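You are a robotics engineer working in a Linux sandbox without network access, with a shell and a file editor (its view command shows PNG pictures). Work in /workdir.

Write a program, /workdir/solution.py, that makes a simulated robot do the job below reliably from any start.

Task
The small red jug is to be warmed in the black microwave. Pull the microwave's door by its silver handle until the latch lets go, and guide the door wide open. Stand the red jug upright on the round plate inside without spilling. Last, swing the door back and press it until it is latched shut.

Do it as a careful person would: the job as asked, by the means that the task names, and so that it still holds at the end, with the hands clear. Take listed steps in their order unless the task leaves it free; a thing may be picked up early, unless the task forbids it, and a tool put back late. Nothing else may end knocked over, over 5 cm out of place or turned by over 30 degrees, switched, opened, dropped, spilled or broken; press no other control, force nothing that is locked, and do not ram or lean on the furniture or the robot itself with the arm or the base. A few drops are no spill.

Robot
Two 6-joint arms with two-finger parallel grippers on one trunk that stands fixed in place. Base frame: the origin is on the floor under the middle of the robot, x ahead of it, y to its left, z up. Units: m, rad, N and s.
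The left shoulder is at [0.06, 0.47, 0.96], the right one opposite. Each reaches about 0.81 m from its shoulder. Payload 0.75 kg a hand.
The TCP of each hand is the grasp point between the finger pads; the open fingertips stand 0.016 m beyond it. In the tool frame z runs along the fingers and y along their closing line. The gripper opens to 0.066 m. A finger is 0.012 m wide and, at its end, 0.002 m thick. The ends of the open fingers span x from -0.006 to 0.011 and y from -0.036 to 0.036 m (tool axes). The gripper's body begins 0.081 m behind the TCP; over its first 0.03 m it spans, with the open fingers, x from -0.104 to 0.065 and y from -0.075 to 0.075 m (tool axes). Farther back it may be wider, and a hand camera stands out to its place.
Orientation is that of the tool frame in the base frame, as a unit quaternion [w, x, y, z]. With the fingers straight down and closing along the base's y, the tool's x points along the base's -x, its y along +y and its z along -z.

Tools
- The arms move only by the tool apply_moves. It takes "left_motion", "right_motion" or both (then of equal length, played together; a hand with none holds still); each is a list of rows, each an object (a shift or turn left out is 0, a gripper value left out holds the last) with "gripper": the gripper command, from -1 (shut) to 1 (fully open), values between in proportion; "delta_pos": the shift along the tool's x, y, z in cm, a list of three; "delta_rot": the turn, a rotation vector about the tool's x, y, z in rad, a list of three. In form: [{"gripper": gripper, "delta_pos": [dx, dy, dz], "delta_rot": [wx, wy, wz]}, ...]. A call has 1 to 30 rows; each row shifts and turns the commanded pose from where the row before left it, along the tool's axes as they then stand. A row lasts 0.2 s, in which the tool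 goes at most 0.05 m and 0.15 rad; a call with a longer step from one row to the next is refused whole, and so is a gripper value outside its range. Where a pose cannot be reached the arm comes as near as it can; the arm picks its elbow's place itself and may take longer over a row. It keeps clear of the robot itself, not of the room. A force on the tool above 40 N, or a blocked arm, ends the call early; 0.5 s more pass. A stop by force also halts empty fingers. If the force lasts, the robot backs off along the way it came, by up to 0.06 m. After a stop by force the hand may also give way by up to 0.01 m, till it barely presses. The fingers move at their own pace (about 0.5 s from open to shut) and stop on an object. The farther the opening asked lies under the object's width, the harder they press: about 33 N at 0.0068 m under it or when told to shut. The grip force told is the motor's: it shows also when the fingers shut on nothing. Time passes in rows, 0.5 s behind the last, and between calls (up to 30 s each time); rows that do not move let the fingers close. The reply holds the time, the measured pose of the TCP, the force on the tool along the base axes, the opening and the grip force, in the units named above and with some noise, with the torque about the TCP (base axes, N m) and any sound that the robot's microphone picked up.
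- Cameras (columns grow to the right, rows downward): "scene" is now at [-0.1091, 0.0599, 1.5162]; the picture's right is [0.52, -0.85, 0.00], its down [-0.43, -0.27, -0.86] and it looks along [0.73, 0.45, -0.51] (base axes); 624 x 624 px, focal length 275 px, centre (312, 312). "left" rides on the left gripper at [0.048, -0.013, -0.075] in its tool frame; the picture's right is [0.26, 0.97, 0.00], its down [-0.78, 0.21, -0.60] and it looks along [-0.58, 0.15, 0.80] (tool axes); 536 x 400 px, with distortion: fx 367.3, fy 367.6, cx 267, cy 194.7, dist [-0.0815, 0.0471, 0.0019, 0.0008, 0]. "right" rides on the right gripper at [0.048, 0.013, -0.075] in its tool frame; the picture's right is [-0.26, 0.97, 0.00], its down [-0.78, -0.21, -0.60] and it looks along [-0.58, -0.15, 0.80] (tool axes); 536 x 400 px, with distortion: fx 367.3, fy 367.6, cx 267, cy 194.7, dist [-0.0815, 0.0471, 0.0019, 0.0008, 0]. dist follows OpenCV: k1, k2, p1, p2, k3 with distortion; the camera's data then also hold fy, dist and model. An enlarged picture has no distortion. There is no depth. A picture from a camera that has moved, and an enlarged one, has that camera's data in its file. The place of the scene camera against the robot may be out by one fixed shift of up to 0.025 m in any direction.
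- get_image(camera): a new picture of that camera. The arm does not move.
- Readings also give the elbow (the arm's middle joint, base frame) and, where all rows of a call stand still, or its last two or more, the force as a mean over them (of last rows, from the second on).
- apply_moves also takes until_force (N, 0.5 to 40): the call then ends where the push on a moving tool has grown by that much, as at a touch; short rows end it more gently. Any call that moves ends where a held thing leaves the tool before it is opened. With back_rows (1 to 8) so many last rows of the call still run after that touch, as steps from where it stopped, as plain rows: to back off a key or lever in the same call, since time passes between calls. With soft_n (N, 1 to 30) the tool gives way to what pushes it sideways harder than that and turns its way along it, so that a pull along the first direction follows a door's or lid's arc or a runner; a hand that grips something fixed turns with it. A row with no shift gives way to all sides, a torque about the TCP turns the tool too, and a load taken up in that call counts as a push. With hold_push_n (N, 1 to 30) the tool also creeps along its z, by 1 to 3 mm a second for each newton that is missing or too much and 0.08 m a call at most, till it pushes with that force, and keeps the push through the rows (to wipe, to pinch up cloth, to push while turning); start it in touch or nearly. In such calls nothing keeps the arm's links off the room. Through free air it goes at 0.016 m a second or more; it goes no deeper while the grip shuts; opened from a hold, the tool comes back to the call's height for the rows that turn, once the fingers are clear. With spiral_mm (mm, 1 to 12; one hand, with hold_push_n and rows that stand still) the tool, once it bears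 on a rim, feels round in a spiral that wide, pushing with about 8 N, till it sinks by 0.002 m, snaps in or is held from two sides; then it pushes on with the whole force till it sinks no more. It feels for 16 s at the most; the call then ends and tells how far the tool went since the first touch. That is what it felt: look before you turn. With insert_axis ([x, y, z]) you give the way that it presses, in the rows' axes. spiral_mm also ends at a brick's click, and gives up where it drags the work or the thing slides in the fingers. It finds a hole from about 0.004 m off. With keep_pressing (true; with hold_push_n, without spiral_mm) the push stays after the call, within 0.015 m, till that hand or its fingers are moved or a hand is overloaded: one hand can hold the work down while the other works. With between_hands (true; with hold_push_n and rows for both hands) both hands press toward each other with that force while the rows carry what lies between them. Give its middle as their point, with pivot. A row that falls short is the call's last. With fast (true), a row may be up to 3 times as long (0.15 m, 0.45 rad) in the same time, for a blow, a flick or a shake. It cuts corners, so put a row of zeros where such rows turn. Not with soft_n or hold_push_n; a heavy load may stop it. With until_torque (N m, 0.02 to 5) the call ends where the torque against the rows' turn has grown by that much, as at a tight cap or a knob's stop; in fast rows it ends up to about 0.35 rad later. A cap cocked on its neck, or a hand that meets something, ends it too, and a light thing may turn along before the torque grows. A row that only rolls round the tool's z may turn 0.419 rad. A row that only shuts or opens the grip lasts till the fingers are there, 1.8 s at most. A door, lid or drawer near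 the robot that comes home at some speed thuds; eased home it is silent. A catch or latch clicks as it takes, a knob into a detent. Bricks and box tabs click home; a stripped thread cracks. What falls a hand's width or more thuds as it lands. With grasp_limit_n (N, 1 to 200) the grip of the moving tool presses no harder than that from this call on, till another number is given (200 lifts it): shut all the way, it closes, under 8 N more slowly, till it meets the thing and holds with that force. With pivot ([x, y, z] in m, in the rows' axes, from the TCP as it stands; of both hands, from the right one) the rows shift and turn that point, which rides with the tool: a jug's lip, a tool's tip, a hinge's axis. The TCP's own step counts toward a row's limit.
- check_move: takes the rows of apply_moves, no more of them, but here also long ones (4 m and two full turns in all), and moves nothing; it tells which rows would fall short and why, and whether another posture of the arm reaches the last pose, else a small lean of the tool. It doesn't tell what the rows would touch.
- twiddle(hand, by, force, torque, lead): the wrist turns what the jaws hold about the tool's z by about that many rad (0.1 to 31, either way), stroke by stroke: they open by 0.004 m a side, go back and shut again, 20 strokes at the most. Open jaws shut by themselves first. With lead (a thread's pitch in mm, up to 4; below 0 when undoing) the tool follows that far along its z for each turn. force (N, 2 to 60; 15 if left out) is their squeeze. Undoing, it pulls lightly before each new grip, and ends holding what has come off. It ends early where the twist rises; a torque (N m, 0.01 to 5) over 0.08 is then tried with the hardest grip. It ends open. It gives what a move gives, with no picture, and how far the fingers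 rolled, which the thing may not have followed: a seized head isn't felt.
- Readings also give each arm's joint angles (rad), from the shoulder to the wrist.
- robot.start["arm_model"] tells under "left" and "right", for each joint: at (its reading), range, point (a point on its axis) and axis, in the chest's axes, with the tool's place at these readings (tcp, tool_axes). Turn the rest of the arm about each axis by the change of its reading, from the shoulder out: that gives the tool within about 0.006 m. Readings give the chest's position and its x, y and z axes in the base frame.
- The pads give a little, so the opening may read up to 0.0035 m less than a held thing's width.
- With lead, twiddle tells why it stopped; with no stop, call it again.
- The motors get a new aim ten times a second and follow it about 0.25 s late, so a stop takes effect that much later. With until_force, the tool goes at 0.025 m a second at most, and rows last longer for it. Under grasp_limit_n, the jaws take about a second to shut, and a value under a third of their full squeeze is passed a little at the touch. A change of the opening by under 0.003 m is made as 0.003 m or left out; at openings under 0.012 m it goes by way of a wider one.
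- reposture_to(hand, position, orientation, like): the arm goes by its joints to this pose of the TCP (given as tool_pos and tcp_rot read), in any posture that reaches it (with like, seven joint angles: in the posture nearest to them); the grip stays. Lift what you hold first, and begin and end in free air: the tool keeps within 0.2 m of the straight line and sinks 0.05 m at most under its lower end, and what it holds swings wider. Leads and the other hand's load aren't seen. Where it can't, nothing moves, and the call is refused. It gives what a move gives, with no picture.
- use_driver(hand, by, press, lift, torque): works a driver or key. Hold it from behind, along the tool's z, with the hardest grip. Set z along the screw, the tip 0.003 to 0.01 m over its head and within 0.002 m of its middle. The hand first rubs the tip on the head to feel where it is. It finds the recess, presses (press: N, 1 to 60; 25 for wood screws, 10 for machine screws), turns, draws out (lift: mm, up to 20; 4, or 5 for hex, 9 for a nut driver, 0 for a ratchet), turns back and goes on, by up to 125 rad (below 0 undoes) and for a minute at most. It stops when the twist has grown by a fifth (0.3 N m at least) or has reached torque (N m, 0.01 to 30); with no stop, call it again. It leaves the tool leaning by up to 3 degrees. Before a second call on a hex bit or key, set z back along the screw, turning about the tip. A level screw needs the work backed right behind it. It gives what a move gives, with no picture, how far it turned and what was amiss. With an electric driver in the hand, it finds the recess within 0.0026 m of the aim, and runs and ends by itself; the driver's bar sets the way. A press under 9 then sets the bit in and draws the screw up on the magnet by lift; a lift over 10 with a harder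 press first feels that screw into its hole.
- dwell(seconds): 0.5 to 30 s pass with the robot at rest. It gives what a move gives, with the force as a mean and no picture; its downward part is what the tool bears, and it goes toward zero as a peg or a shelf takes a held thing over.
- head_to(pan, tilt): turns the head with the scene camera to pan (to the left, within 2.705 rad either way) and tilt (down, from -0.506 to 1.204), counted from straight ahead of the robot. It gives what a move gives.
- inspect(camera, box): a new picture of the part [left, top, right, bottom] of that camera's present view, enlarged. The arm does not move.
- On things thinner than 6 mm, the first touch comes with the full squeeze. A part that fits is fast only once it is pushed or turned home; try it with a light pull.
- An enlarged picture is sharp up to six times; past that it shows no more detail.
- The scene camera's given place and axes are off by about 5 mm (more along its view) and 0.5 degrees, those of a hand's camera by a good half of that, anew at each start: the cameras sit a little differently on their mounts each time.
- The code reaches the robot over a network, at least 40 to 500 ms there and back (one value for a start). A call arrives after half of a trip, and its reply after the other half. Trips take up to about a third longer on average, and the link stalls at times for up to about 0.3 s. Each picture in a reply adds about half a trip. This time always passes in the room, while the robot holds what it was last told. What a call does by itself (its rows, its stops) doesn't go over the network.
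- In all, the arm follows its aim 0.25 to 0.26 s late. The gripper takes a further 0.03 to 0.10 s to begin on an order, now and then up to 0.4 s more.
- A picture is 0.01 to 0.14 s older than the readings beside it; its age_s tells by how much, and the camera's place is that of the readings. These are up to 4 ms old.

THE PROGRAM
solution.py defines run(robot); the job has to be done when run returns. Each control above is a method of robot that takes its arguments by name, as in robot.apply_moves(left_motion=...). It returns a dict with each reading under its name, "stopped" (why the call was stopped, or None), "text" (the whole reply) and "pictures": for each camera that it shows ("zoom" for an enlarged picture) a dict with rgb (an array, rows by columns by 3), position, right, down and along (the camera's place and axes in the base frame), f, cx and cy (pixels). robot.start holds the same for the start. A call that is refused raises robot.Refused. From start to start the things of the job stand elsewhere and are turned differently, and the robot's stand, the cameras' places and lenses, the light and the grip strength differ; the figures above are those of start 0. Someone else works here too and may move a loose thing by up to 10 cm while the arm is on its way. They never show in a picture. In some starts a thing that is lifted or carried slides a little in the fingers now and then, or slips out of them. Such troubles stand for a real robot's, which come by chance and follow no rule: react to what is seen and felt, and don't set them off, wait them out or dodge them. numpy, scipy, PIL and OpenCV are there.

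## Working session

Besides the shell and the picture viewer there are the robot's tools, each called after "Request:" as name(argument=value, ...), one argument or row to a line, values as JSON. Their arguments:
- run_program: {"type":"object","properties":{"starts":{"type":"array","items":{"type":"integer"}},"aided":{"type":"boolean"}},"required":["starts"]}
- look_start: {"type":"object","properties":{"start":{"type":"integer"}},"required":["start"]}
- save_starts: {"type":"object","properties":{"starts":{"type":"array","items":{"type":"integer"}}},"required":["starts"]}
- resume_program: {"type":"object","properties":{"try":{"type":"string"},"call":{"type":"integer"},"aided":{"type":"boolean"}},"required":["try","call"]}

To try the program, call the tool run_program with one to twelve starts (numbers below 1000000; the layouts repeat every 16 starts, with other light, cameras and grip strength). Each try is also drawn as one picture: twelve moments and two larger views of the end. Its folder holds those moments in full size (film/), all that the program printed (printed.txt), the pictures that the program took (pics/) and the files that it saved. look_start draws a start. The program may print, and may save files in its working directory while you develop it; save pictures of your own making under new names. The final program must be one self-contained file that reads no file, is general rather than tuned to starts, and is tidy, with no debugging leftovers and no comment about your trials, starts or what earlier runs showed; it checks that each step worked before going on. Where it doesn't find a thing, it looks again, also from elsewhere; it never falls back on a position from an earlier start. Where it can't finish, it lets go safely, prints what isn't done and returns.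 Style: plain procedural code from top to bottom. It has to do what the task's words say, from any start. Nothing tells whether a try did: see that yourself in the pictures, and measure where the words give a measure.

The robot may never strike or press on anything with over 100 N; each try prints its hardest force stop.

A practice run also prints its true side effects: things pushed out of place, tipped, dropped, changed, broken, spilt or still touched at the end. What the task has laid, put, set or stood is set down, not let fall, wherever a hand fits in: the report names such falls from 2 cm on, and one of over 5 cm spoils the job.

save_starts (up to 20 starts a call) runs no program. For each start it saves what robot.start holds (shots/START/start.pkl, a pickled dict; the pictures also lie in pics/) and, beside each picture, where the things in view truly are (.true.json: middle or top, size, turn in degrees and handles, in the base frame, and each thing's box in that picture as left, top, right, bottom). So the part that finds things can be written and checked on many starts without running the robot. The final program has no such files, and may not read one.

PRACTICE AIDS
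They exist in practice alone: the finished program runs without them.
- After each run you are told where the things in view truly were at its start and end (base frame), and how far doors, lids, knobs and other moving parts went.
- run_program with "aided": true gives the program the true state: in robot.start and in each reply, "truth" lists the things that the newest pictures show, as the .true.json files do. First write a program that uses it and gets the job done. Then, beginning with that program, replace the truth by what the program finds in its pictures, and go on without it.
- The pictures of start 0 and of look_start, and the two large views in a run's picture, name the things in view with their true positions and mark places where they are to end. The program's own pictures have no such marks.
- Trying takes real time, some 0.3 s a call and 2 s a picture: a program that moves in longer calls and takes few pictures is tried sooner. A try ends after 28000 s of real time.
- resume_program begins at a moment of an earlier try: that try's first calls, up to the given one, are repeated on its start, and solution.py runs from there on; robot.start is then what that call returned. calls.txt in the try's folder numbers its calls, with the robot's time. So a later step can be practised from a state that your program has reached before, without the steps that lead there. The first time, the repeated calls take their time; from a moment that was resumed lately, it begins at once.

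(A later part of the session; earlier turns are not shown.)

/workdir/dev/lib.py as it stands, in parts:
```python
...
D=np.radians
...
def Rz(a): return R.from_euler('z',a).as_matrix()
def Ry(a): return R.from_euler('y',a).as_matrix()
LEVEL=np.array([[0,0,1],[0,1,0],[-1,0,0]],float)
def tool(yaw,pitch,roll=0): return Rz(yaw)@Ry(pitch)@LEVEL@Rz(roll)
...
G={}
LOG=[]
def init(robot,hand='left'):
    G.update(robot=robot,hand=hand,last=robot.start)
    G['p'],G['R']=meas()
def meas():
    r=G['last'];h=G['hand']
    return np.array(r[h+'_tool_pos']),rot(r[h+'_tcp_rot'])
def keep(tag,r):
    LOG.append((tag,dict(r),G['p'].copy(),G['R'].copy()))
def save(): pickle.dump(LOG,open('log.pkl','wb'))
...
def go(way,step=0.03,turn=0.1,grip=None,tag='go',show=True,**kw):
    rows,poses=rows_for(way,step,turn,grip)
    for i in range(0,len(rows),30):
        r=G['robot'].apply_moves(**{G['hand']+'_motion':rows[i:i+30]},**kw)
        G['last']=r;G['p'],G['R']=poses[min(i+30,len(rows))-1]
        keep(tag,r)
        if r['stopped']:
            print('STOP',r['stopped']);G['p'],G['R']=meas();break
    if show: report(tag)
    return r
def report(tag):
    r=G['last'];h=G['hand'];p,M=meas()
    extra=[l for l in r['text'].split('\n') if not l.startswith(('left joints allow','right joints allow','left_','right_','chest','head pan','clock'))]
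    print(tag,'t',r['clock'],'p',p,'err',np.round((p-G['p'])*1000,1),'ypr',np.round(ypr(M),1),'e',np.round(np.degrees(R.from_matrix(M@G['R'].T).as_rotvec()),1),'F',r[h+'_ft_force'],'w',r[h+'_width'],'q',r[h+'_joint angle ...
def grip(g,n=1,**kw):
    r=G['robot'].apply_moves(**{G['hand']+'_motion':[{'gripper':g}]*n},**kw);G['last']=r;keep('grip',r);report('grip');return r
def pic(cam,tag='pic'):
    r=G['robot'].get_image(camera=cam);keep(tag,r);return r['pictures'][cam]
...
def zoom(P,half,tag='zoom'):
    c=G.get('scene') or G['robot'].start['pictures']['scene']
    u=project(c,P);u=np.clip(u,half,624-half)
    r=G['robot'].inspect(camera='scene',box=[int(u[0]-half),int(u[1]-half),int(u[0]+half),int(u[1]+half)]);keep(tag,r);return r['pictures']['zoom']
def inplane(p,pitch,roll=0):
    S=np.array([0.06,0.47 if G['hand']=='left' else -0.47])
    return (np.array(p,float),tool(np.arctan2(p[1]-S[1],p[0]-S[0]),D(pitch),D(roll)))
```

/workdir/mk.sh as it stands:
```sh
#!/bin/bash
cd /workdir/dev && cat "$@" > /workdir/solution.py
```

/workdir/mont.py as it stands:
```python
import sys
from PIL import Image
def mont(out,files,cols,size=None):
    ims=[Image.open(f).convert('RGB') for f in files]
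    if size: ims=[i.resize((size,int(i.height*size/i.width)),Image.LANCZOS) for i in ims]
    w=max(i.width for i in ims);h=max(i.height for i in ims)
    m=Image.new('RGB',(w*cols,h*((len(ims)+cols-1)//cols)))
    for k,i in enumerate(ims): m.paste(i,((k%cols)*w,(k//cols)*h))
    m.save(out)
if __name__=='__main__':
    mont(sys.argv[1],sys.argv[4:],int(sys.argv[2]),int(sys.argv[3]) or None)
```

View /workdir/pics/a.png

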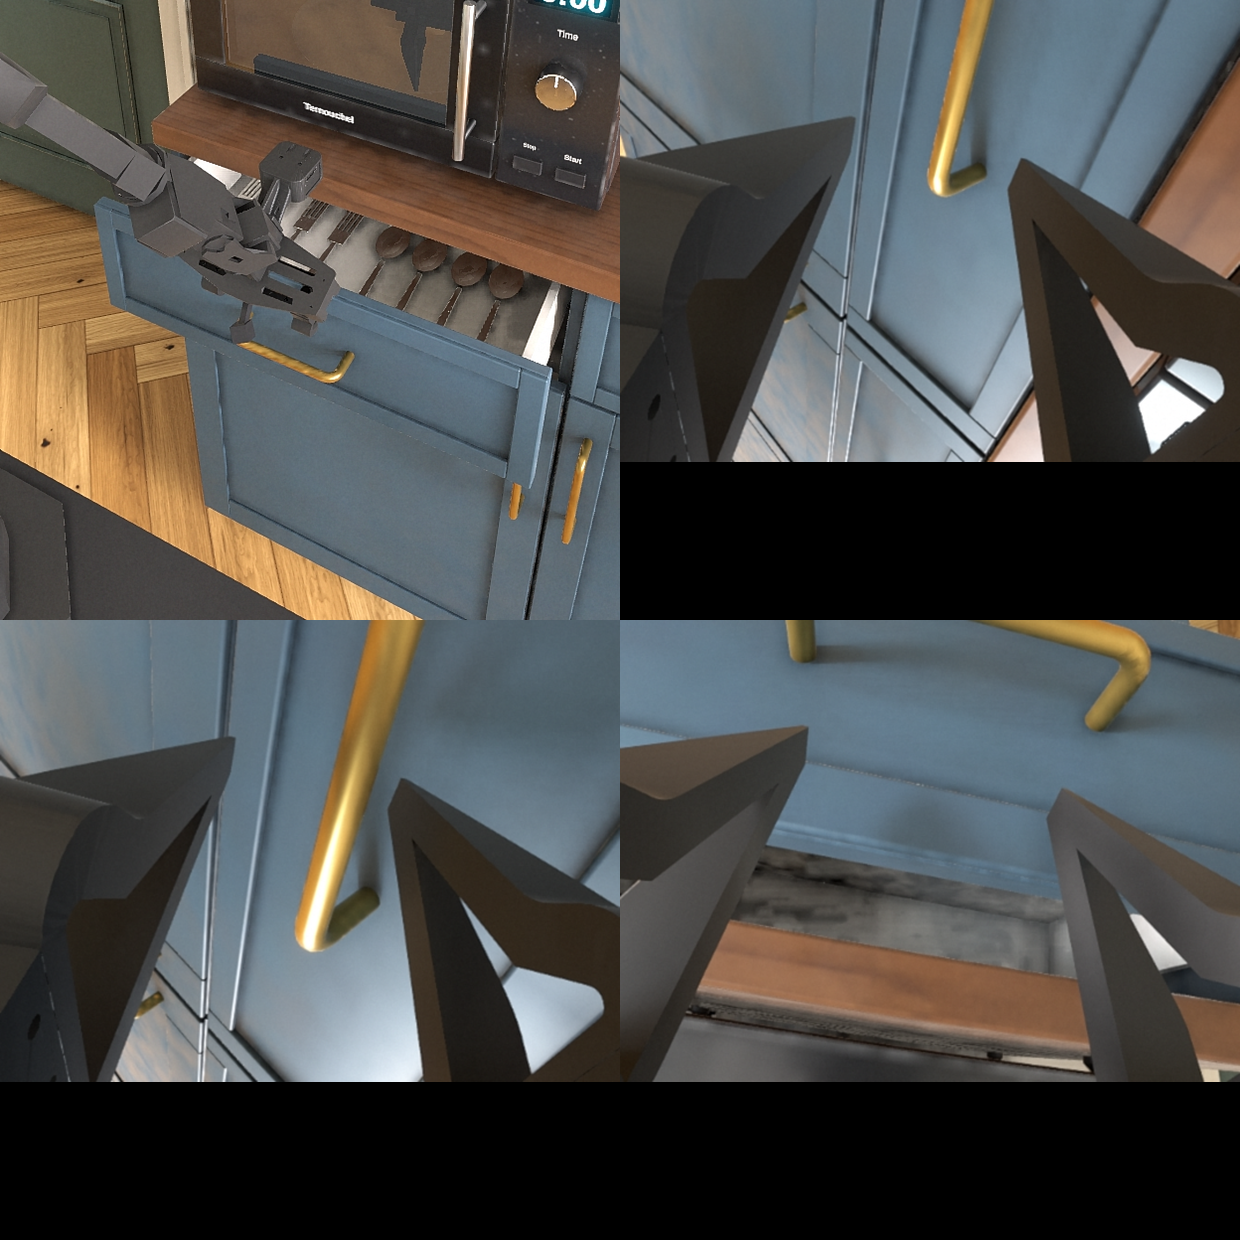

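```bash
cd /workdir/dev && cat > lib2.py <<'EOF'
L1,L2,L3=0.3059,0.3,0.2
def shoulder(): return np.array([0.06,0.47 if G['hand']=='left' else -0.47,0.96])
def Rx(a): return R.from_euler('x',a).as_matrix()
def ik(p,M,near=None):
    w=np.asarray(p)-L3*M[:,2]-shoulder();d=np.linalg.norm(w)
    if d>0.6045: return None
    wa=np.arctan2(w[1],w[0]);el=np.arctan2(w[2],np.hypot(w[0],w[1]))
    up=el+np.arccos((L1*L1+d*d-L2*L2)/(2*L1*d));fo=el-np.arccos((L2*L2+d*d-L1*L1)/(2*L2*d))
    a,b,c=R.from_matrix((Rz(wa)@Ry(-fo)).T@M@LEVEL.T).as_euler('XYX')
    wrap=lambda v:(v+np.pi)%(2*np.pi)-np.pi
    o=[np.array([wa,up,fo,a,b,c]),np.array([wa,up,fo,wrap(a+np.pi),-b,wrap(c+np.pi)])]
    ref=0 if near is None else near[3]
    return min(o,key=lambda q:abs(q[3]-ref))
def fk(q):
    F=Rz(q[0])@Ry(-q[2]);M=F@Rx(q[3])@Ry(q[4])@Rx(q[5])@LEVEL
    return shoulder()+L1*(Rz(q[0])@Ry(-q[1]))[:,0]+L2*F[:,0]+L3*M[:,2],M
def jway(p,M,n=12):
    j=G['last'][G['hand']+'_joint angles'];sg=-1 if G['hand']=='left' else 1
    q0=ik(G['p'],G['R'],[0,0,0,sg*j[4]]);q1=ik(p,M)
    n=max(2,int(np.abs(q1-q0).max()/0.1))
    return [fk(q0+(q1-q0)*t) for t in np.linspace(0,1,n+1)[1:]]
def settle(p,M,n=3,tol=0.002,tag='settle',show=True):
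    for k in range(n):
        pm,Mm=meas();e=np.array(p)-pm;dR=M@Mm.T
        if np.linalg.norm(e)<tol and np.linalg.norm(R.from_matrix(dR).as_rotvec())<0.012: break
        go([(G['p']+e,dR@G['R'])],show=False,tag=tag)
    pm,Mm=meas()
    if show: print(tag,k,'left',np.round((pm-p)*1000,1),np.round(np.degrees(R.from_matrix(Mm@M.T).as_rotvec()),1),'lead',np.round((G['p']-pm)*1000,1))
def truth(name,r=None):
    for tag,r,_,_ in ([(0,r,0,0)] if r else LOG[::-1]):
        for t in r.get('truth',[]):
            if name in t['name']: return t
def mframe(robot):
    t=truth('microwave door',robot.start)
    o=np.array(t['pivot']);o[2]=0;v=np.array(t['handles'][0])-t['pivot']
    yaw=np.arctan2(v[1],v[0])-np.arctan2(-0.347,-0.038);yaw=(yaw+np.pi)%(2*np.pi)-np.pi
    yaw=D(45)*round(yaw/D(45))
    return o,yaw
EOF
cat > e4.py <<'EOF'
def run(robot):
    o,yaw=mframe(robot)
    init(robot,'left' if o[1]>0 else 'right');keep('start',robot.start)
    W=lambda v:o+Rz(yaw)@np.array(v,float)
    side=1 if G['hand']=='left' else -1
    def view(p,yw,pitch,tag):
        P=W(p);M=tool(yaw+D(yw),D(pitch))
        if ik(P,M) is None: print('skip',tag);return
        go(jway(P,M),step=0.04,turn=0.14,tag=tag);pic(G['hand'],tag)
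    view([-0.22,-0.33,1.15],-20,65,'v1')
    zoom(W([0,-0.25,1.03]),105,'front');zoom(truth('jug')['centre'],52,'jug')
    view([-0.2,-0.36,1.05],-20,45,'v2')
    view([-0.2,-0.36,1.0],-20,25,'v3')
    view([-0.14,-0.38,1.12],-10,70,'v4')
    view([-0.12,-0.38,1.2],-10,80,'v5')
    view([-0.16,-0.40,1.0],0,15,'v6')
    view([-0.16,-0.33,1.02],-35,30,'v7')
    view([-0.14,-0.38,1.25],-15,50,'v8')
    view([-0.10,-0.38,1.22],-15,20,'v9')
    view([-0.10,-0.36,1.2],0,70,'v10')
    def hand(th,out=0,up=0,pitch=78):
        return W(Rz(-D(th))@np.array([-0.038-out,-0.347,1.083+up])),tool(yaw-D(th),D(pitch))
    go(jway(*hand(0,0.04,0.02)),grip=0.6,tag='pre');settle(*hand(0,0.04,0.02));pic(G['hand'],'pre')
    go([hand(0)],tag='at',step=0.015);settle(*hand(0));pic(G['hand'],'at');zoom(G['p']+[0,0,0.03],60)
    grip(-1);pic(G['hand'],'held')
    for th in (2,4,6,9,12): go([hand(th)],step=0.005,tag='pull%d'%th)
    top=95 if yaw==0 else 70
    for t0 in range(12,top,21): go([hand(t) for t in np.linspace(t0,min(top,t0+21),8)[1:]],tag='swing')
    print(truth('microwave door'))
    grip(0.3);go([hand(top,0,0.1)],tag='off');robot.dwell(seconds=2)
    zoom(W([0.05,-0.2,1.0]),90,'cavity');zoom(W([-0.2,0,1.05]),130,'door');print(truth('microwave door'))
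    if yaw==0:
        go(jway(W([-0.2,-0.2,1.25]),tool(yaw,D(70))),grip=1)
        view([-0.2,-0.2,1.03],-5,40,'in1');view([-0.1,-0.2,0.99],-5,40,'in2');view([-0.1,-0.2,0.98],-5,18,'in3')
    save()
EOF
/workdir/mk.sh lib.py lib2.py e4.py
```

```text
(no output)
```

Request:
run_program(
  starts=[4],
  aided=true,
)

```text
start 4: the program ran to its end; ended at 73 s after 49 calls; force stops 0; side effects: none; picture: runs/008_start4/film.png
truly, at the start (base frame, m): microwave door middle [0.646, 0.436, 1.011], turned to 0.0 degrees (shut 0.0, open 100.0); starter culture jug middle [0.699, 0.189, 1.183], turned 69.0 degrees; microwave plate top [0.826, 0.428, 0.912], turned -90.0 degrees; microwave time dial middle [0.621, 0.192, 1.017], turned to -0.0 degrees (shut 0.0, open 330.0)
truly, at the end (base frame, m): microwave door middle [0.646, 0.436, 1.011], turned to 0.0 degrees (shut 0.0, open 100.0); starter culture jug middle [0.699, 0.189, 1.183], turned 69.0 degrees; microwave time dial middle [0.621, 0.192, 1.017], turned to -0.0 degrees (shut 0.0, open 330.0); microwave stop button middle [0.63, 0.214, 0.909], slid to -0.0 (shut 0.0, open 0.002); microwave start button middle [0.63, 0.17, 0.909], slid to -0.0 (shut 0.0, open 0.002); microwave turntable middle [0.826, 0.428, 0.908], turned to 0.0 degrees (shut 0.0, open 90.0); first sideboard drawer middle [0.749, 0.39, 0.721], slid to 0.0 (shut 0.0, open 0.32)
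truly, parts that move: microwave door turns from 0 (shut) to 100 (open) degrees: 0 at the start, 0 to 0 on the way, 0 at the end; microwave time dial turns from 0 (shut) to 330 (open) degrees: -0 at the start, -0 to -0 on the way, -0 at the end; microwave stop button slides from 0 (shut) to 2 (open) mm: -0 at the start, -0 to -0 on the way, -0 at the end; microwave start button slides from 0 (shut) to 2 (open) mm: -0 at the start, -0 to -0 on the way, -0 at the end; microwave turntable turns from 0 (shut) to 90 (open) degrees: 0 at the start, 0 to 0 on the way, 0 at the end; first sideboard drawer slides from 0 (shut) to 320 (open) mm: 0 at the start, 0 to 0 on the way, 0 at the end; rice cooker heat dial turns from 210 (shut) to 0 (open) degrees: 210 at the start, 210 to 210 on the way, 210 at the end
 0.6 0.8] F [10.3, -5.9, 5.2] w 0.0 q [0.403, -0.325, 0.0, 1.747, 0.024, 1.527, -0.159] [] []
swing t 50.5 p [0.2464 0.4473 1.1159] err [-82.5  -2.5  32.9] ypr [-53.5  78.3  -0.2] e [0.2 0.2 0.7] F [8.4, -1.1, 6.4] w 0.0 q [-0.058, -0.63, 0.0, 1.951, 0.171, 1.703, -0.956] [] []
swing t 52.6 p [0.1986 0.5653 1.1147] err [-88.4  -4.6  31.7] ypr [-73.3  77.8   0.9] e [-0.2 -0.2  0.8] F [-3.9, -5.6, -9.1] w 0.0 q [-0.822, -0.555, 0.0, 1.913, 0.194, 1.888, -2.066] [] []
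swing t 54.8 p [0.2002 0.6887 1.1132] err [-89.4  -2.4  30.2] ypr [-93.3  77.7   1. ] e [-0.3 -0.2  0.7] F [-3.8, -9.6, -9.2] w 0.0 q [-1.072, -0.194, 0.0, 1.623, 0.096, 1.906, -2.695] [] []
{'name': 'microwave door', 'centre': [0.646, 0.436, 1.011], 'handles': [[0.594, 0.276, 1.011]], 'moves': 'turns', 'axis': [0.0, 0.0, -1.0], 'pivot': [0.632, 0.623, 1.005], 'now': 0.0, 'shut_open': [0.0, 100.0]}
grip t 55.9 p [0.1994 0.6892 1.1133] err [-90.2  -1.9  30.3] ypr [-91.6  77.6   2.4] e [-0.5 -0.5  1.1] F [-3.1, -9.3, -8.0] w 0.0432 q [-1.079, -0.194, 0.0, 1.623, 0.101, 1.906, -2.697] [] []
off t 57.3 p [0.199  0.6889 1.1959] err [-90.6  -2.2  12.9] ypr [-92.1  78.    2.1] e [-0.  -0.4  0.9] F [-5.3, -8.4, -12.9] w 0.0432 q [-1.077, -0.119, 0.0, 1.253, 0.115, 2.19, -2.663] [] ['left hand out of reach, approached as far as the arm can: row 4 (row 4: joint 5 at its end (1 is at the shoulder); short by 0.019 m and 0.0 rad)']
{'name': 'microwave door', 'centre': [0.646, 0.436, 1.011], 'handles': [[0.594, 0.276, 1.011]], 'moves': 'turns', 'axis': [0.0, 0.0, -1.0], 'pivot': [0.632, 0.623, 1.005], 'now': 0.0, 'shut_open': [0.0, 100.0]}
go t 66.1 p [0.3484 0.4257 1.2586] err [-83.6   2.7   8.6] ypr [ 2.3 71.2  1.9] e [0.6 1.2 0.6] F [-3.6, 0.9, -7.3] w 0.0659 q [0.206, -0.227, 0.0, 1.145, -0.082, 1.904, 0.173] [] []
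in1 t 69.7 p [0.3487 0.4257 1.0407] err [-83.3   2.7  10.7] ypr [-3.7 40.8  0.4] e [0.3 0.8 1.1] F [9.5, -1.2, 5.3] w 0.0659 q [0.246, -0.719, 0.0, 2.471, -0.264, 0.557, 0.337] [] []
in2 t 71.3 p [0.4423 0.4268 1.0008] err [-89.7   3.8  10.8] ypr [-4.  40.3  0.4] e [0.4 0.3 0.7] F [-11.2, 0.0, -0.2] w 0.0659 q [0.14, -0.312, 0.0, 2.347, -0.218, 0.248, 0.248] [] []
in3 t 72.9 p [0.4513 0.4245 1.001 ] err [-80.7   1.5  21. ] ypr [-5.2 33.1 -0.4] e [ 1. 15. -0.] F [1.1, -3.7, 5.1] w 0.0659 q [0.133, -0.297, 0.0, 2.407, -0.716, 0.052, 0.742] [] ["left hand out of reach, approached as far as the arm can: row 4 (row 4: the arm can't take that pose from this posture; short by 0.001 m and 0.052 rad)"]
```

```bash
cd /workdir && head -17 runs/008_start4/printed.txt | cut -c1-400; cat runs/008_start4/calls.txt | head -24 | tr '\n' ';'
```

```text
v1 t 1.9 p [0.4091 0.2938 1.1529] err [-2.9  0.8  2.9] ypr [-19.8  64.8  -0.3] e [-0.2 -0.2  0.5] F [1.6, 0.2, 7.4] w 0.0659 q [0.499, -0.147, 0.0, 1.489, -0.066, 1.367, 0.161] [] []
v2 t 4.7 p [0.4353 0.2625 1.0412] err [ 3.3 -0.5 -8.8] ypr [-19.3  46.6   0.6] e [0.9 1.3 0.3] F [11.7, -7.5, 2.4] w 0.0659 q [0.583, -0.18, 0.0, 2.018, -0.309, 0.585, 0.429] [] []
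v3 t 7.9 p [0.4333 0.2633 1.0056] err [1.3 0.3 5.6] ypr [-20.3  24.6   0. ] e [-0.1 -0.4 -0.3] F [2.2, 2.6, 5.4] w 0.0659 q [0.616, -0.175, 0.0, 2.377, 0.911, -0.302, -0.778] [] []
v4 t 12.4 p [0.4893 0.2417 1.1198] err [-2.7 -1.3 -0.2] ypr [-10.2  69.9   0.3] e [ 0.1 -0.1 -0.5] F [-15.5, 8.8, -10.7] w 0.0659 q [0.538, 0.244, 0.0, 1.089, -0.12, 1.482, 0.344] [] []
skip v5
v6 t 17.8 p [0.4742 0.2217 0.9891] err [  2.2  -1.3 -10.9] ypr [ 0.1 15.8  1.1] e [ 1.   0.8 -0.2] F [10.9, -8.5, -6.1] w 0.0659 q [0.841, 0.175, 0.0, 2.133, 1.264, -0.852, -0.845] [] []
v7 t 20.9 p [0.4731 0.2926 1.011 ] err [ 1.1 -0.4 -9. ] ypr [-35.2  31.1  -0.6] e [0.2 1.2 0.1] F [13.2, -5.9, -1.9] w 0.0659 q [0.283, -0.113, 0.0, 2.211, 1.424, 0.286, -1.585] [] []
v8 t 25.4 p [0.4895 0.242  1.2491] err [-2.5 -1.  -0.9] ypr [-15.3  50.    0.1] e [ 0.1 -0.  -0.4] F [-12.5, 9.3, -16.2] w 0.0659 q [0.565, 0.155, 0.0, 0.871, -0.192, 1.442, 0.255] [] []
v9 t 28.0 p [0.5371 0.2389 1.2067] err [  5.1  -4.1 -13.3] ypr [-14.5  21.8   0.5] e [0.9 1.6 0.4] F [14.5, -8.5, 6.7] w 0.0659 q [0.557, -0.028, 0.0, 1.534, -0.578, 0.538, 0.618] [] []
skip v10
pre t 31.3 p [0.5541 0.275  1.1023] err [ 0.1 -1.  -0.7] ypr [ 1.8 77.9  1.5] e [ 0.3 -0.1  0.4] F [-23.4, 9.6, -14.5] w 0.0529 q [0.41, 0.611, 0.0, 0.527, -0.093, 1.812, 0.384] [] []
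settle 0 left [ 0.1 -1.  -0.7] [ 0.3 -0.1  0.4] lead [-0.1  1.   0.7]
at t 32.5 p [0.5716 0.276  1.0921] err [-22.4  -0.    9.1] ypr [ 0.7 78.1  0.4] e [0.1 0.1 0.2] F [3.3, -1.6, 4.6] w 0.0529 q [0.391, 0.761, 0.0, 0.279, -0.086, 1.909, 0.36] [] ['left hand out of reach, approached as far as the arm can: row 2 (row 2: the arm is stretched; short by 0.01 m and 0.0 rad)']
settle 2 left [-20.    1.    7.3] [-0.   0.1  0.2] lead [ 85.3  -2.1 -32.8]
grip t 36.6 p [0.5744 0.2772 1.0886] err [-84.9   2.3  31.1] ypr [ 0.5 78.2  0.6] e [0.4 0.4 0.6] F [-5.0, 1.3, 0.0] w 0.0 q [0.387, 0.794, 0.0, 0.229, -0.084, 1.929, 0.349] [] []
pull2 t 40.9 p [0.5033 0.2767 1.1003] err [-78.6  -0.8  17.3] ypr [ 3.7 79.5  5.1] e [1.  1.5 0.7] F [20.8, -9.9, 8.5] w 0.0 q [0.449, 0.363, 0.0, 0.946, -0.089, 1.674, 0.407] [] []
pull4 t 42.1 p [0.4904 0.2775 1.1014] err [-79.5  -2.   18.4] ypr [ 3.  79.9  6.1] e [1.2 1.9 1. ] F [21.5, -10.0, 10.2] w 0.0 q [0.457, 0.312, 0.0, 1.019, -0.086, 1.655, 0.387] [] []
1 1.9 s apply_moves;2 2.0 s get_image;3 2.2 s inspect;4 2.5 s inspect;5 4.7 s apply_moves;6 4.8 s get_image;7 7.9 s apply_moves;8 8.1 s get_image;9 12.4 s apply_moves;10 12.5 s get_image;11 17.8 s apply_moves;12 18.0 s get_image;13 20.9 s apply_moves;14 21.0 s get_image;15 25.4 s apply_moves;16 25.5 s get_image;17 28.0 s apply_moves;18 28.1 s get_image;19 31.3 s apply_moves;20 31.4 s get_image;21 32.5 s apply_moves;22 33.4 s apply_moves;23 34.2 s apply_moves;24 35.0 s apply_moves;
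```

```bash
cd /workdir/dev && python3 - <<'EOF'
s=open('lib.py').read()
s=s.replace("        if r['stopped']:\n","        if r['stopped'] or 'out of reach' in r['text']:\n").replace("print('STOP',r['stopped']);","print('STOP',r['stopped']);")
s=s.replace("    if show: report(tag)","    if show or 'out of reach' in r['text']: report(tag)")
open('lib.py','w').write(s)
s=open('e4.py').read()
s=s.replace("pitch=78):","pitch=50):").replace("1.083+up])),tool(yaw-D(th),D(pitch))","1.04+up])),tool(yaw-D(th-30),D(pitch))")
s=s.replace("hand(0,0.04,0.02)","back(0,0.05)").replace("    go(jway(*back","    def back(th,d):\n        p,M=hand(th);return p-d*M[:,2],M\n    go(jway(*back")
s=s.replace("go([hand(top,0,0.1)],tag='off')","go([back(top,0.05),(back(top,0.05)[0]+[0,0,0.13],hand(top,pitch=55)[1])],tag='off')")
s=s.replace("view([-0.12,-0.38,1.2],-10,80,'v5')","view([-0.18,-0.38,1.2],-10,75,'v5')").replace("    view([-0.10,-0.36,1.2],0,70,'v10')\n","")
open('e4.py','w').write(s)
EOF
/workdir/mk.sh lib.py lib2.py e4.py
```

```text
(no output)
```

Request:
run_program(
  starts=[20],
  aided=true,
)

```text
start 20: the program ran to its end; ended at 71 s after 49 calls; force stops 0; side effects: none; picture: runs/009_start20/film.png
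truly, at the start (base frame, m): microwave door middle [0.646, 0.436, 1.011], turned to 0.0 degrees (shut 0.0, open 100.0); starter culture jug middle [0.699, 0.189, 1.183], turned 69.0 degrees; microwave plate top [0.826, 0.428, 0.912], turned -90.0 degrees; microwave time dial middle [0.621, 0.192, 1.017], turned to -0.0 degrees (shut 0.0, open 330.0)
truly, at the end (base frame, m): microwave door middle [0.445, 0.625, 1.011], turned to 94.8 degrees (shut 0.0, open 100.0); starter culture jug middle [0.699, 0.189, 1.183], turned 69.0 degrees; microwave plate top [0.826, 0.428, 0.912], turned -90.0 degrees; microwave stop button middle [0.63, 0.214, 0.909], slid to -0.0 (shut 0.0, open 0.002); microwave time dial middle [0.621, 0.192, 1.017], turned to -0.0 degrees (shut 0.0, open 330.0); microwave start button middle [0.63, 0.17, 0.909], slid to -0.0 (shut 0.0, open 0.002); microwave turntable middle [0.826, 0.428, 0.908], turned to 0.0 degrees (shut 0.0, open 90.0); first sideboard drawer middle [0.749, 0.39, 0.721], slid to 0.0 (shut 0.0, open 0.32)
truly, parts that move: microwave door turns from 0 (shut) to 100 (open) degrees: 0 at the start, 0 to 94.8 on the way, 94.8 at the end; microwave time dial turns from 0 (shut) to 330 (open) degrees: -0 at the start, -0 to -0 on the way, -0 at the end; microwave stop button slides from 0 (shut) to 2 (open) mm: -0 at the start, -0 to -0 on the way, -0 at the end; microwave start button slides from 0 (shut) to 2 (open) mm: -0 at the start, -0 to -0 on the way, -0 at the end; microwave turntable turns from 0 (shut) to 90 (open) degrees: 0 at the start, 0 to 0 on the way, 0 at the end; first sideboard drawer slides from 0 (shut) to 320 (open) mm: 0 at the start, 0 to 0 on the way, 0 at the end; rice cooker heat dial turns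 from 210 (shut) to 0 (open) degrees: 210 at the start, 210 to 210 on the way, 210 at the end
14.1, -5.4, 8.7] w 0.0118 q [0.559, 0.187, 0.0, 1.56, -0.637, 1.019, 1.138] [] []
swing t 46.8 p [0.4145 0.3559 1.0379] err [ 3.4  3.2 -2.1] ypr [-1.3 50.1  0.6] e [0.4 0.1 1.2] F [13.5, -3.0, 6.3] w 0.0118 q [0.456, -0.325, 0.0, 2.138, -0.414, 0.723, 0.646] [] []
swing t 49.0 p [0.3302 0.4481 1.0414] err [ 1.3 -1.7  1.4] ypr [-24.6  49.3  -0.6] e [-0.6 -0.4 -0.2] F [8.6, -0.7, 6.9] w 0.012 q [-0.211, -0.679, 0.0, 2.375, 0.517, 0.913, -0.841] [] []
swing t 51.0 p [0.2914 0.5666 1.0458] err [ 4.4 -3.3  5.8] ypr [-42.8  48.    1.7] e [-0.6 -2.3  0.9] F [5.6, -5.9, 1.4] w 0.012 q [-0.953, -0.401, 0.0, 2.192, 0.728, 1.496, -1.845] [] []
swing t 53.1 p [0.2931 0.6863 1.0457] err [ 3.5 -4.8  5.7] ypr [-62.9  48.5   1.8] e [-0.8 -1.7  0.8] F [0.1, -9.3, 9.5] w 0.0118 q [-1.093, 0.075, 0.0, 1.693, 0.586, 1.803, -2.213] [] []
{'name': 'microwave door', 'centre': [0.445, 0.624, 1.011], 'handles': [[0.289, 0.69, 1.011]], 'moves': 'turns', 'axis': [0.0, 0.0, -1.0], 'pivot': [0.632, 0.623, 1.005], 'now': 94.7, 'shut_open': [0.0, 100.0]}
grip t 54.1 p [0.288  0.6905 1.0394] err [-1.6 -0.6 -0.6] ypr [-64.7  49.4   0.3] e [-0.5 -0.5  0.1] F [0.1, -2.1, 4.0] w 0.0427 q [-1.1, 0.089, 0.0, 1.691, 0.559, 1.805, -2.227] [] []
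STOP None
off t 55.9 p [0.2734 0.7222 1.1633] err [0. 0. 0.] ypr [-64.7  52.9   0.1] e [0. 0. 0.] F [-6.8, -14.1, -10.6] w 0.0427 q [-1.148, 0.157, 0.0, 1.159, 0.597, 2.19, -2.018] [] ['left hand out of reach, approached as far as the arm can: row 6 (row 6: joint 5 at its end (1 is at the shoulder); short by 0.016 m and 0.017 rad)']
{'name': 'microwave door', 'centre': [0.445, 0.625, 1.011], 'handles': [[0.289, 0.69, 1.011]], 'moves': 'turns', 'axis': [0.0, 0.0, -1.0], 'pivot': [0.632, 0.623, 1.005], 'now': 94.8, 'shut_open': [0.0, 100.0]}
go t 63.7 p [0.4384 0.4211 1.2383] err [  6.4  -1.9 -11.7] ypr [ 1.3 72.3  1.7] e [ 0.5  2.3 -0.4] F [0.5, 0.2, -5.4] w 0.0658 q [0.157, 0.056, 0.0, 0.902, -0.058, 1.878, 0.122] [] []
in1 t 67.3 p [0.4343 0.422  1.0238] err [ 2.3 -1.  -6.2] ypr [-4.7 41.7  0.5] e [0.5 1.7 0. ] F [12.2, -2.2, 1.6] w 0.0658 q [0.159, -0.368, 0.0, 2.295, -0.159, 0.377, 0.19] [] []
in2 t 68.7 p [0.5272 0.4233 0.9872] err [-4.8  0.3 -2.8] ypr [-5.  40.9  0.3] e [ 0.3  0.9 -0.2] F [-10.9, 0.4, 0.2] w 0.0658 q [0.105, -0.016, 0.0, 2.082, -0.058, 0.22, 0.061] [] []
in3 t 70.8 p [0.5331 0.422  0.9827] err [ 1.1 -1.   2.7] ypr [-5.1 18.2  0.2] e [ 0.2  0.2 -0.1] F [1.5, 0.9, 7.1] w 0.0658 q [0.108, 0.045, 0.0, 2.309, 0.042, -0.466, -0.035] [] []
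```

```bash
cd /workdir && grep -E '^(pre|settle|at|grip|pull)' runs/009_start20/printed.txt | cut -c1-260; python3 mont.py pics/a.png 3 560 $(ls runs/009_start20/pics/*zoom.png | sed -n '1p;4p;5p') $(ls runs/009_start20/pics/*left.png | tail -6)
```

```text
pre t 34.0 p [0.5648 0.261  1.0778] err [-1.4  1.1 -0.5] ypr [30.2 50.2  0.5] e [ 0.2  0.4 -0.2] F [-16.1, 11.4, -8.2] w 0.053 q [0.606, 0.436, 0.0, 1.051, -0.635, 1.363, 1.168] [] []
settle 0 left [-1.4  1.1 -0.5] [ 0.2  0.4 -0.2] lead [ 1.4 -1.1  0.5]
at t 35.6 p [0.593 0.274 1.044] err [-1. -2.  4.] ypr [29.9 50.1  0. ] e [-0.   0.  -0.2] F [0.8, -0.2, 5.0] w 0.053 q [0.552, 0.497, 0.0, 1.066, -0.632, 1.267, 1.171] [] []
settle 1 left [ 0.7  0.5 -0.5] [-0.   0.  -0.2] lead [ 0.3  1.5 -3.5]
grip t 38.0 p [0.5954 0.2818 1.0382] err [0.4 3.8 2.2] ypr [31.1 50.1  0.5] e [0.2 0.3 0.6] F [-1.1, 0.6, 7.5] w 0.0118 q [0.538, 0.499, 0.0, 1.082, -0.635, 1.257, 1.18] [] []
pull2 t 39.4 p [0.5908 0.2828 1.0385] err [ 8.9  5.3 -1.5] ypr [28.8 48.9 -0.4] e [ 0.3 -1.1  1.1] F [26.3, -10.3, 11.7] w 0.0118 q [0.541, 0.457, 0.0, 1.161, -0.654, 1.199, 1.194] [] []
pull4 t 40.6 p [0.576  0.2848 1.0382] err [ 6.1  5.3 -1.8] ypr [27.8 49.5  0.3] e [ 0.4 -0.4  1.6] F [15.4, -7.0, 9.2] w 0.0118 q [0.55, 0.4, 0.0, 1.248, -0.651, 1.171, 1.189] [] []
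pull6 t 41.8 p [0.5638 0.2874 1.0383] err [ 5.9  5.5 -1.7] ypr [25.4 49.6  0. ] e [ 0.2 -0.4  1.4] F [14.2, -6.6, 8.9] w 0.0118 q [0.552, 0.34, 0.0, 1.34, -0.648, 1.122, 1.182] [] []
pull9 t 43.4 p [0.5454 0.2914 1.0385] err [ 5.2  5.2 -1.5] ypr [23.1 49.9  0.5] e [ 0.3 -0.   1.7] F [13.4, -5.6, 8.5] w 0.0118 q [0.557, 0.264, 0.0, 1.45, -0.644, 1.075, 1.162] [] []
pull12 t 44.8 p [0.5279 0.2966 1.0382] err [ 5.2  5.1 -1.8] ypr [20.  49.8  0.4] e [ 0.3 -0.1  1.7] F [14.1, -5.4, 8.7] w 0.0118 q [0.559, 0.187, 0.0, 1.56, -0.637, 1.019, 1.138] [] []
grip t 54.1 p [0.288  0.6905 1.0394] err [-1.6 -0.6 -0.6] ypr [-64.7  49.4   0.3] e [-0.5 -0.5  0.1] F [0.1, -2.1, 4.0] w 0.0427 q [-1.1, 0.089, 0.0, 1.691, 0.559, 1.805, -2.227] [] []
```

View /workdir/pics/a.png

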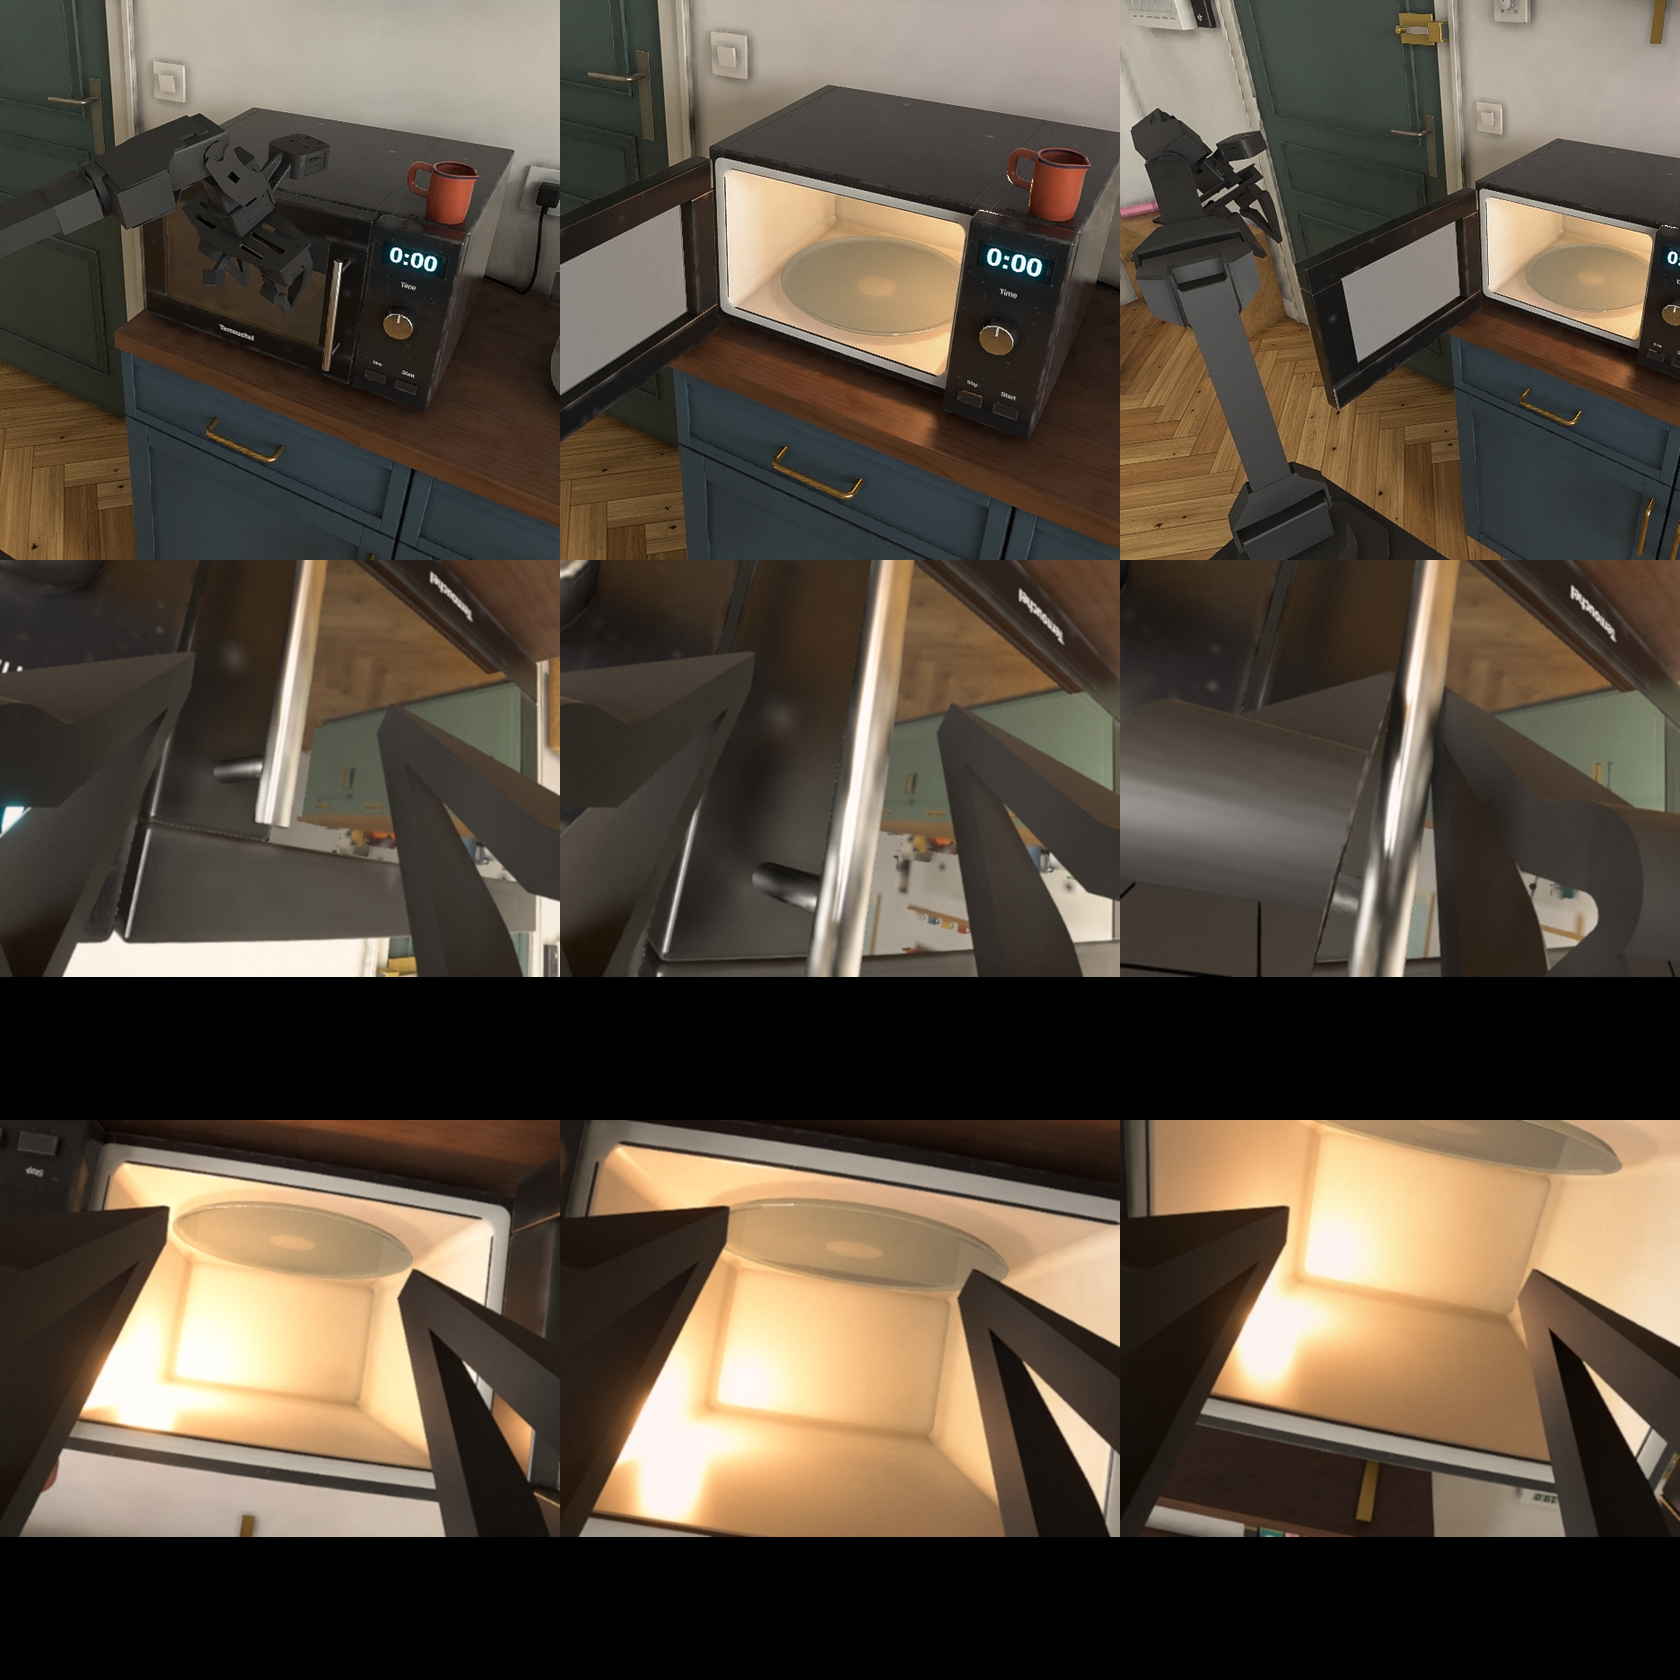

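```bash
cd /workdir/dev && cat > ana.py <<'EOF'
import numpy as np, pickle, cv2, json, glob
from scipy.spatial.transform import Rotation as R
from scipy.optimize import least_squares
np.set_printoptions(precision=4,suppress=True,linewidth=200)
def load(run): return pickle.load(open(glob.glob(f'/workdir/runs/{run}*/log.pkl')[0],'rb'))
def pics(L):
    return [(tag,k,c,r) for tag,r,_,_ in L for k,c in r['pictures'].items()]
def proj(c,P):
    d=np.asarray(P,float)-c['position'];z=d@c['along'];x=d@c['right']/z;y=d@c['down']/z
    if 'dist' in c:
        k1,k2,p1,p2,k3=c['dist'];r2=x*x+y*y;f=1+k1*r2+k2*r2*r2
        x,y=x*f+2*p1*x*y+p2*(r2+2*x*x),y*f+p1*(r2+2*y*y)+2*p2*x*y
    return np.stack([c['cx']+c['f']*x,c['cy']+c.get('fy',c['f'])*y],-1)
def rect(c,o,u,v,w,h,res):
    a,b=np.meshgrid(np.arange(int(w/res))*res,np.arange(int(h/res))*res)
    P=np.asarray(o)+a[...,None]*np.asarray(u)+b[...,None]*np.asarray(v)
    m=(proj(c,P)-0.5).astype(np.float32)
    return cv2.remap(c['rgb'],m[...,0],m[...,1],cv2.INTER_LINEAR)
def put(name,im): cv2.imwrite('/workdir/pics/'+name+'.png',im[...,::-1])
EOF
python3 - <<'EOF'
from ana import *
P=pics(load('009'))
ims=[]
for tag,X in (('front',0),('cavity',0.028)):
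    c=[c for t,k,c,r in P if t==tag][0]
    im=rect(c,[0.632+X,0.623+0.05,1.2],[0,-1,0],[0,0,-1],0.6,0.38,0.0005).copy()
    im=(255*(im/255)**0.7).astype(np.uint8)
    for a in range(0,1200,100): cv2.line(im,(a,0),(a,760),(0,255,0),1);cv2.putText(im,'%.2f'%(0.05-a*0.0005),(a+2,12),0,0.45,(0,100,0))
    for b in range(0,760,100): cv2.line(im,(0,b),(1200,b),(0,255,0),1);cv2.putText(im,'%.2f'%(1.2-b*0.0005),(2,b-2),0,0.45,(0,100,0))
    ims.append(im)
put('a',np.vstack(ims))
EOF
```

```text
(no output)
```

View /workdir/pics/a.png

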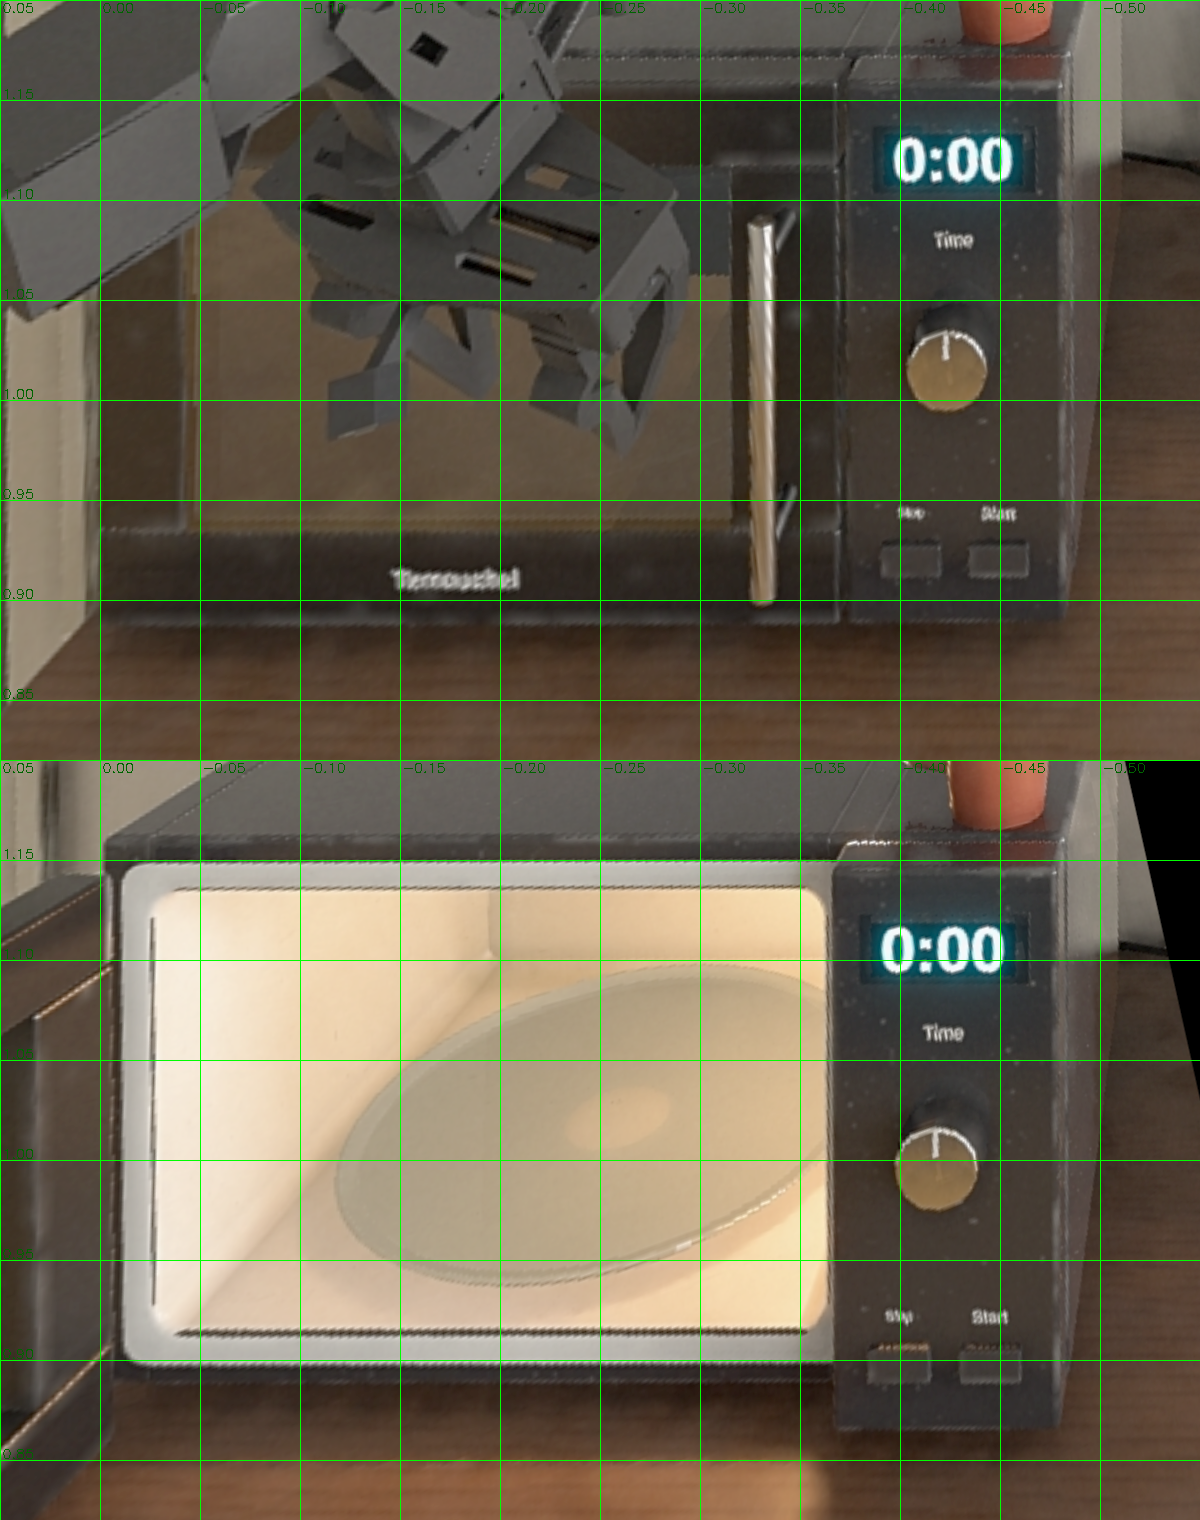

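```bash
cd /workdir/dev && cat > e5.py <<'EOF'
def run(robot):
    o,yaw=mframe(robot)
    init(robot,'left' if o[1]>0 else 'right');keep('start',robot.start)
    W=lambda v:o+Rz(yaw)@np.array(v,float)
    S=shoulder()
    def view(P,M,tag):
        if ik(P,M) is None: print('skip',tag);return
        go(jway(P,M),step=0.04,turn=0.14,tag=tag,show=False);pic(G['hand'],tag)
    def mview(p,yw,pitch,tag): view(W(p),tool(yaw+D(yw),D(pitch)),tag)
    a=np.arctan2(*(W([0,-0.25,0])-S)[1::-1])+(1.0 if G['hand']=='left' else -1.3)
    go(jway(S+Rz(a)@[0.25,0,0.2],tool(a,D(75))),show=False)
    zoom(W([0,-0.25,1.03]),105,'front');zoom(truth('jug')['centre'],52,'jug')
    go(jway(S+Rz(a-(1.0 if G['hand']=='left' else -1.3))@[0.22,0,0.24],tool(a-(1.0 if G['hand']=='left' else -1.3),D(75))),show=False)
    if G['hand']=='left':
        mview([-0.22,-0.40,1.15],-10,62,'v1')
        mview([-0.22,-0.40,1.05],-10,45,'v2')
        mview([-0.22,-0.41,0.99],-15,25,'v3')
        mview([-0.17,-0.40,1.12],-10,65,'v4')
        mview([-0.2,-0.44,1.0],5,25,'v6')
        mview([-0.2,-0.33,1.02],-35,35,'v7')
        mview([-0.14,-0.40,1.22],-15,65,'v8')
    else:
        mview([-0.12,-0.36,1.15],10,72,'v1')
        mview([-0.15,-0.3,1.1],-10,60,'v2')
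        mview([-0.12,-0.25,1.05],-20,45,'v3')
        mview([-0.14,-0.25,1.2],0,75,'v4')
        mview([-0.12,-0.34,1.25],20,60,'v8')
    j=truth('jug');c=np.array(j['centre'])-0.017*Rz(D(j['yaw']))[:,0];d=np.linalg.norm((c-S)[:2]);u=(c-S)/d;u[2]=0
    for k,(back,up,pitch) in enumerate(((0.17,0.07,45),(0.12,0.045,25),(0.07,0.035,15))):
        P=c-u*max(back,d-0.56-0.08*k)+[0,0,up];view(*inplane(P,pitch),'j%d'%k)
    zoom(truth('jug')['centre'],52,'jug2')
    save()
EOF
/workdir/mk.sh lib.py lib2.py e5.py
```

```text
(no output)
```

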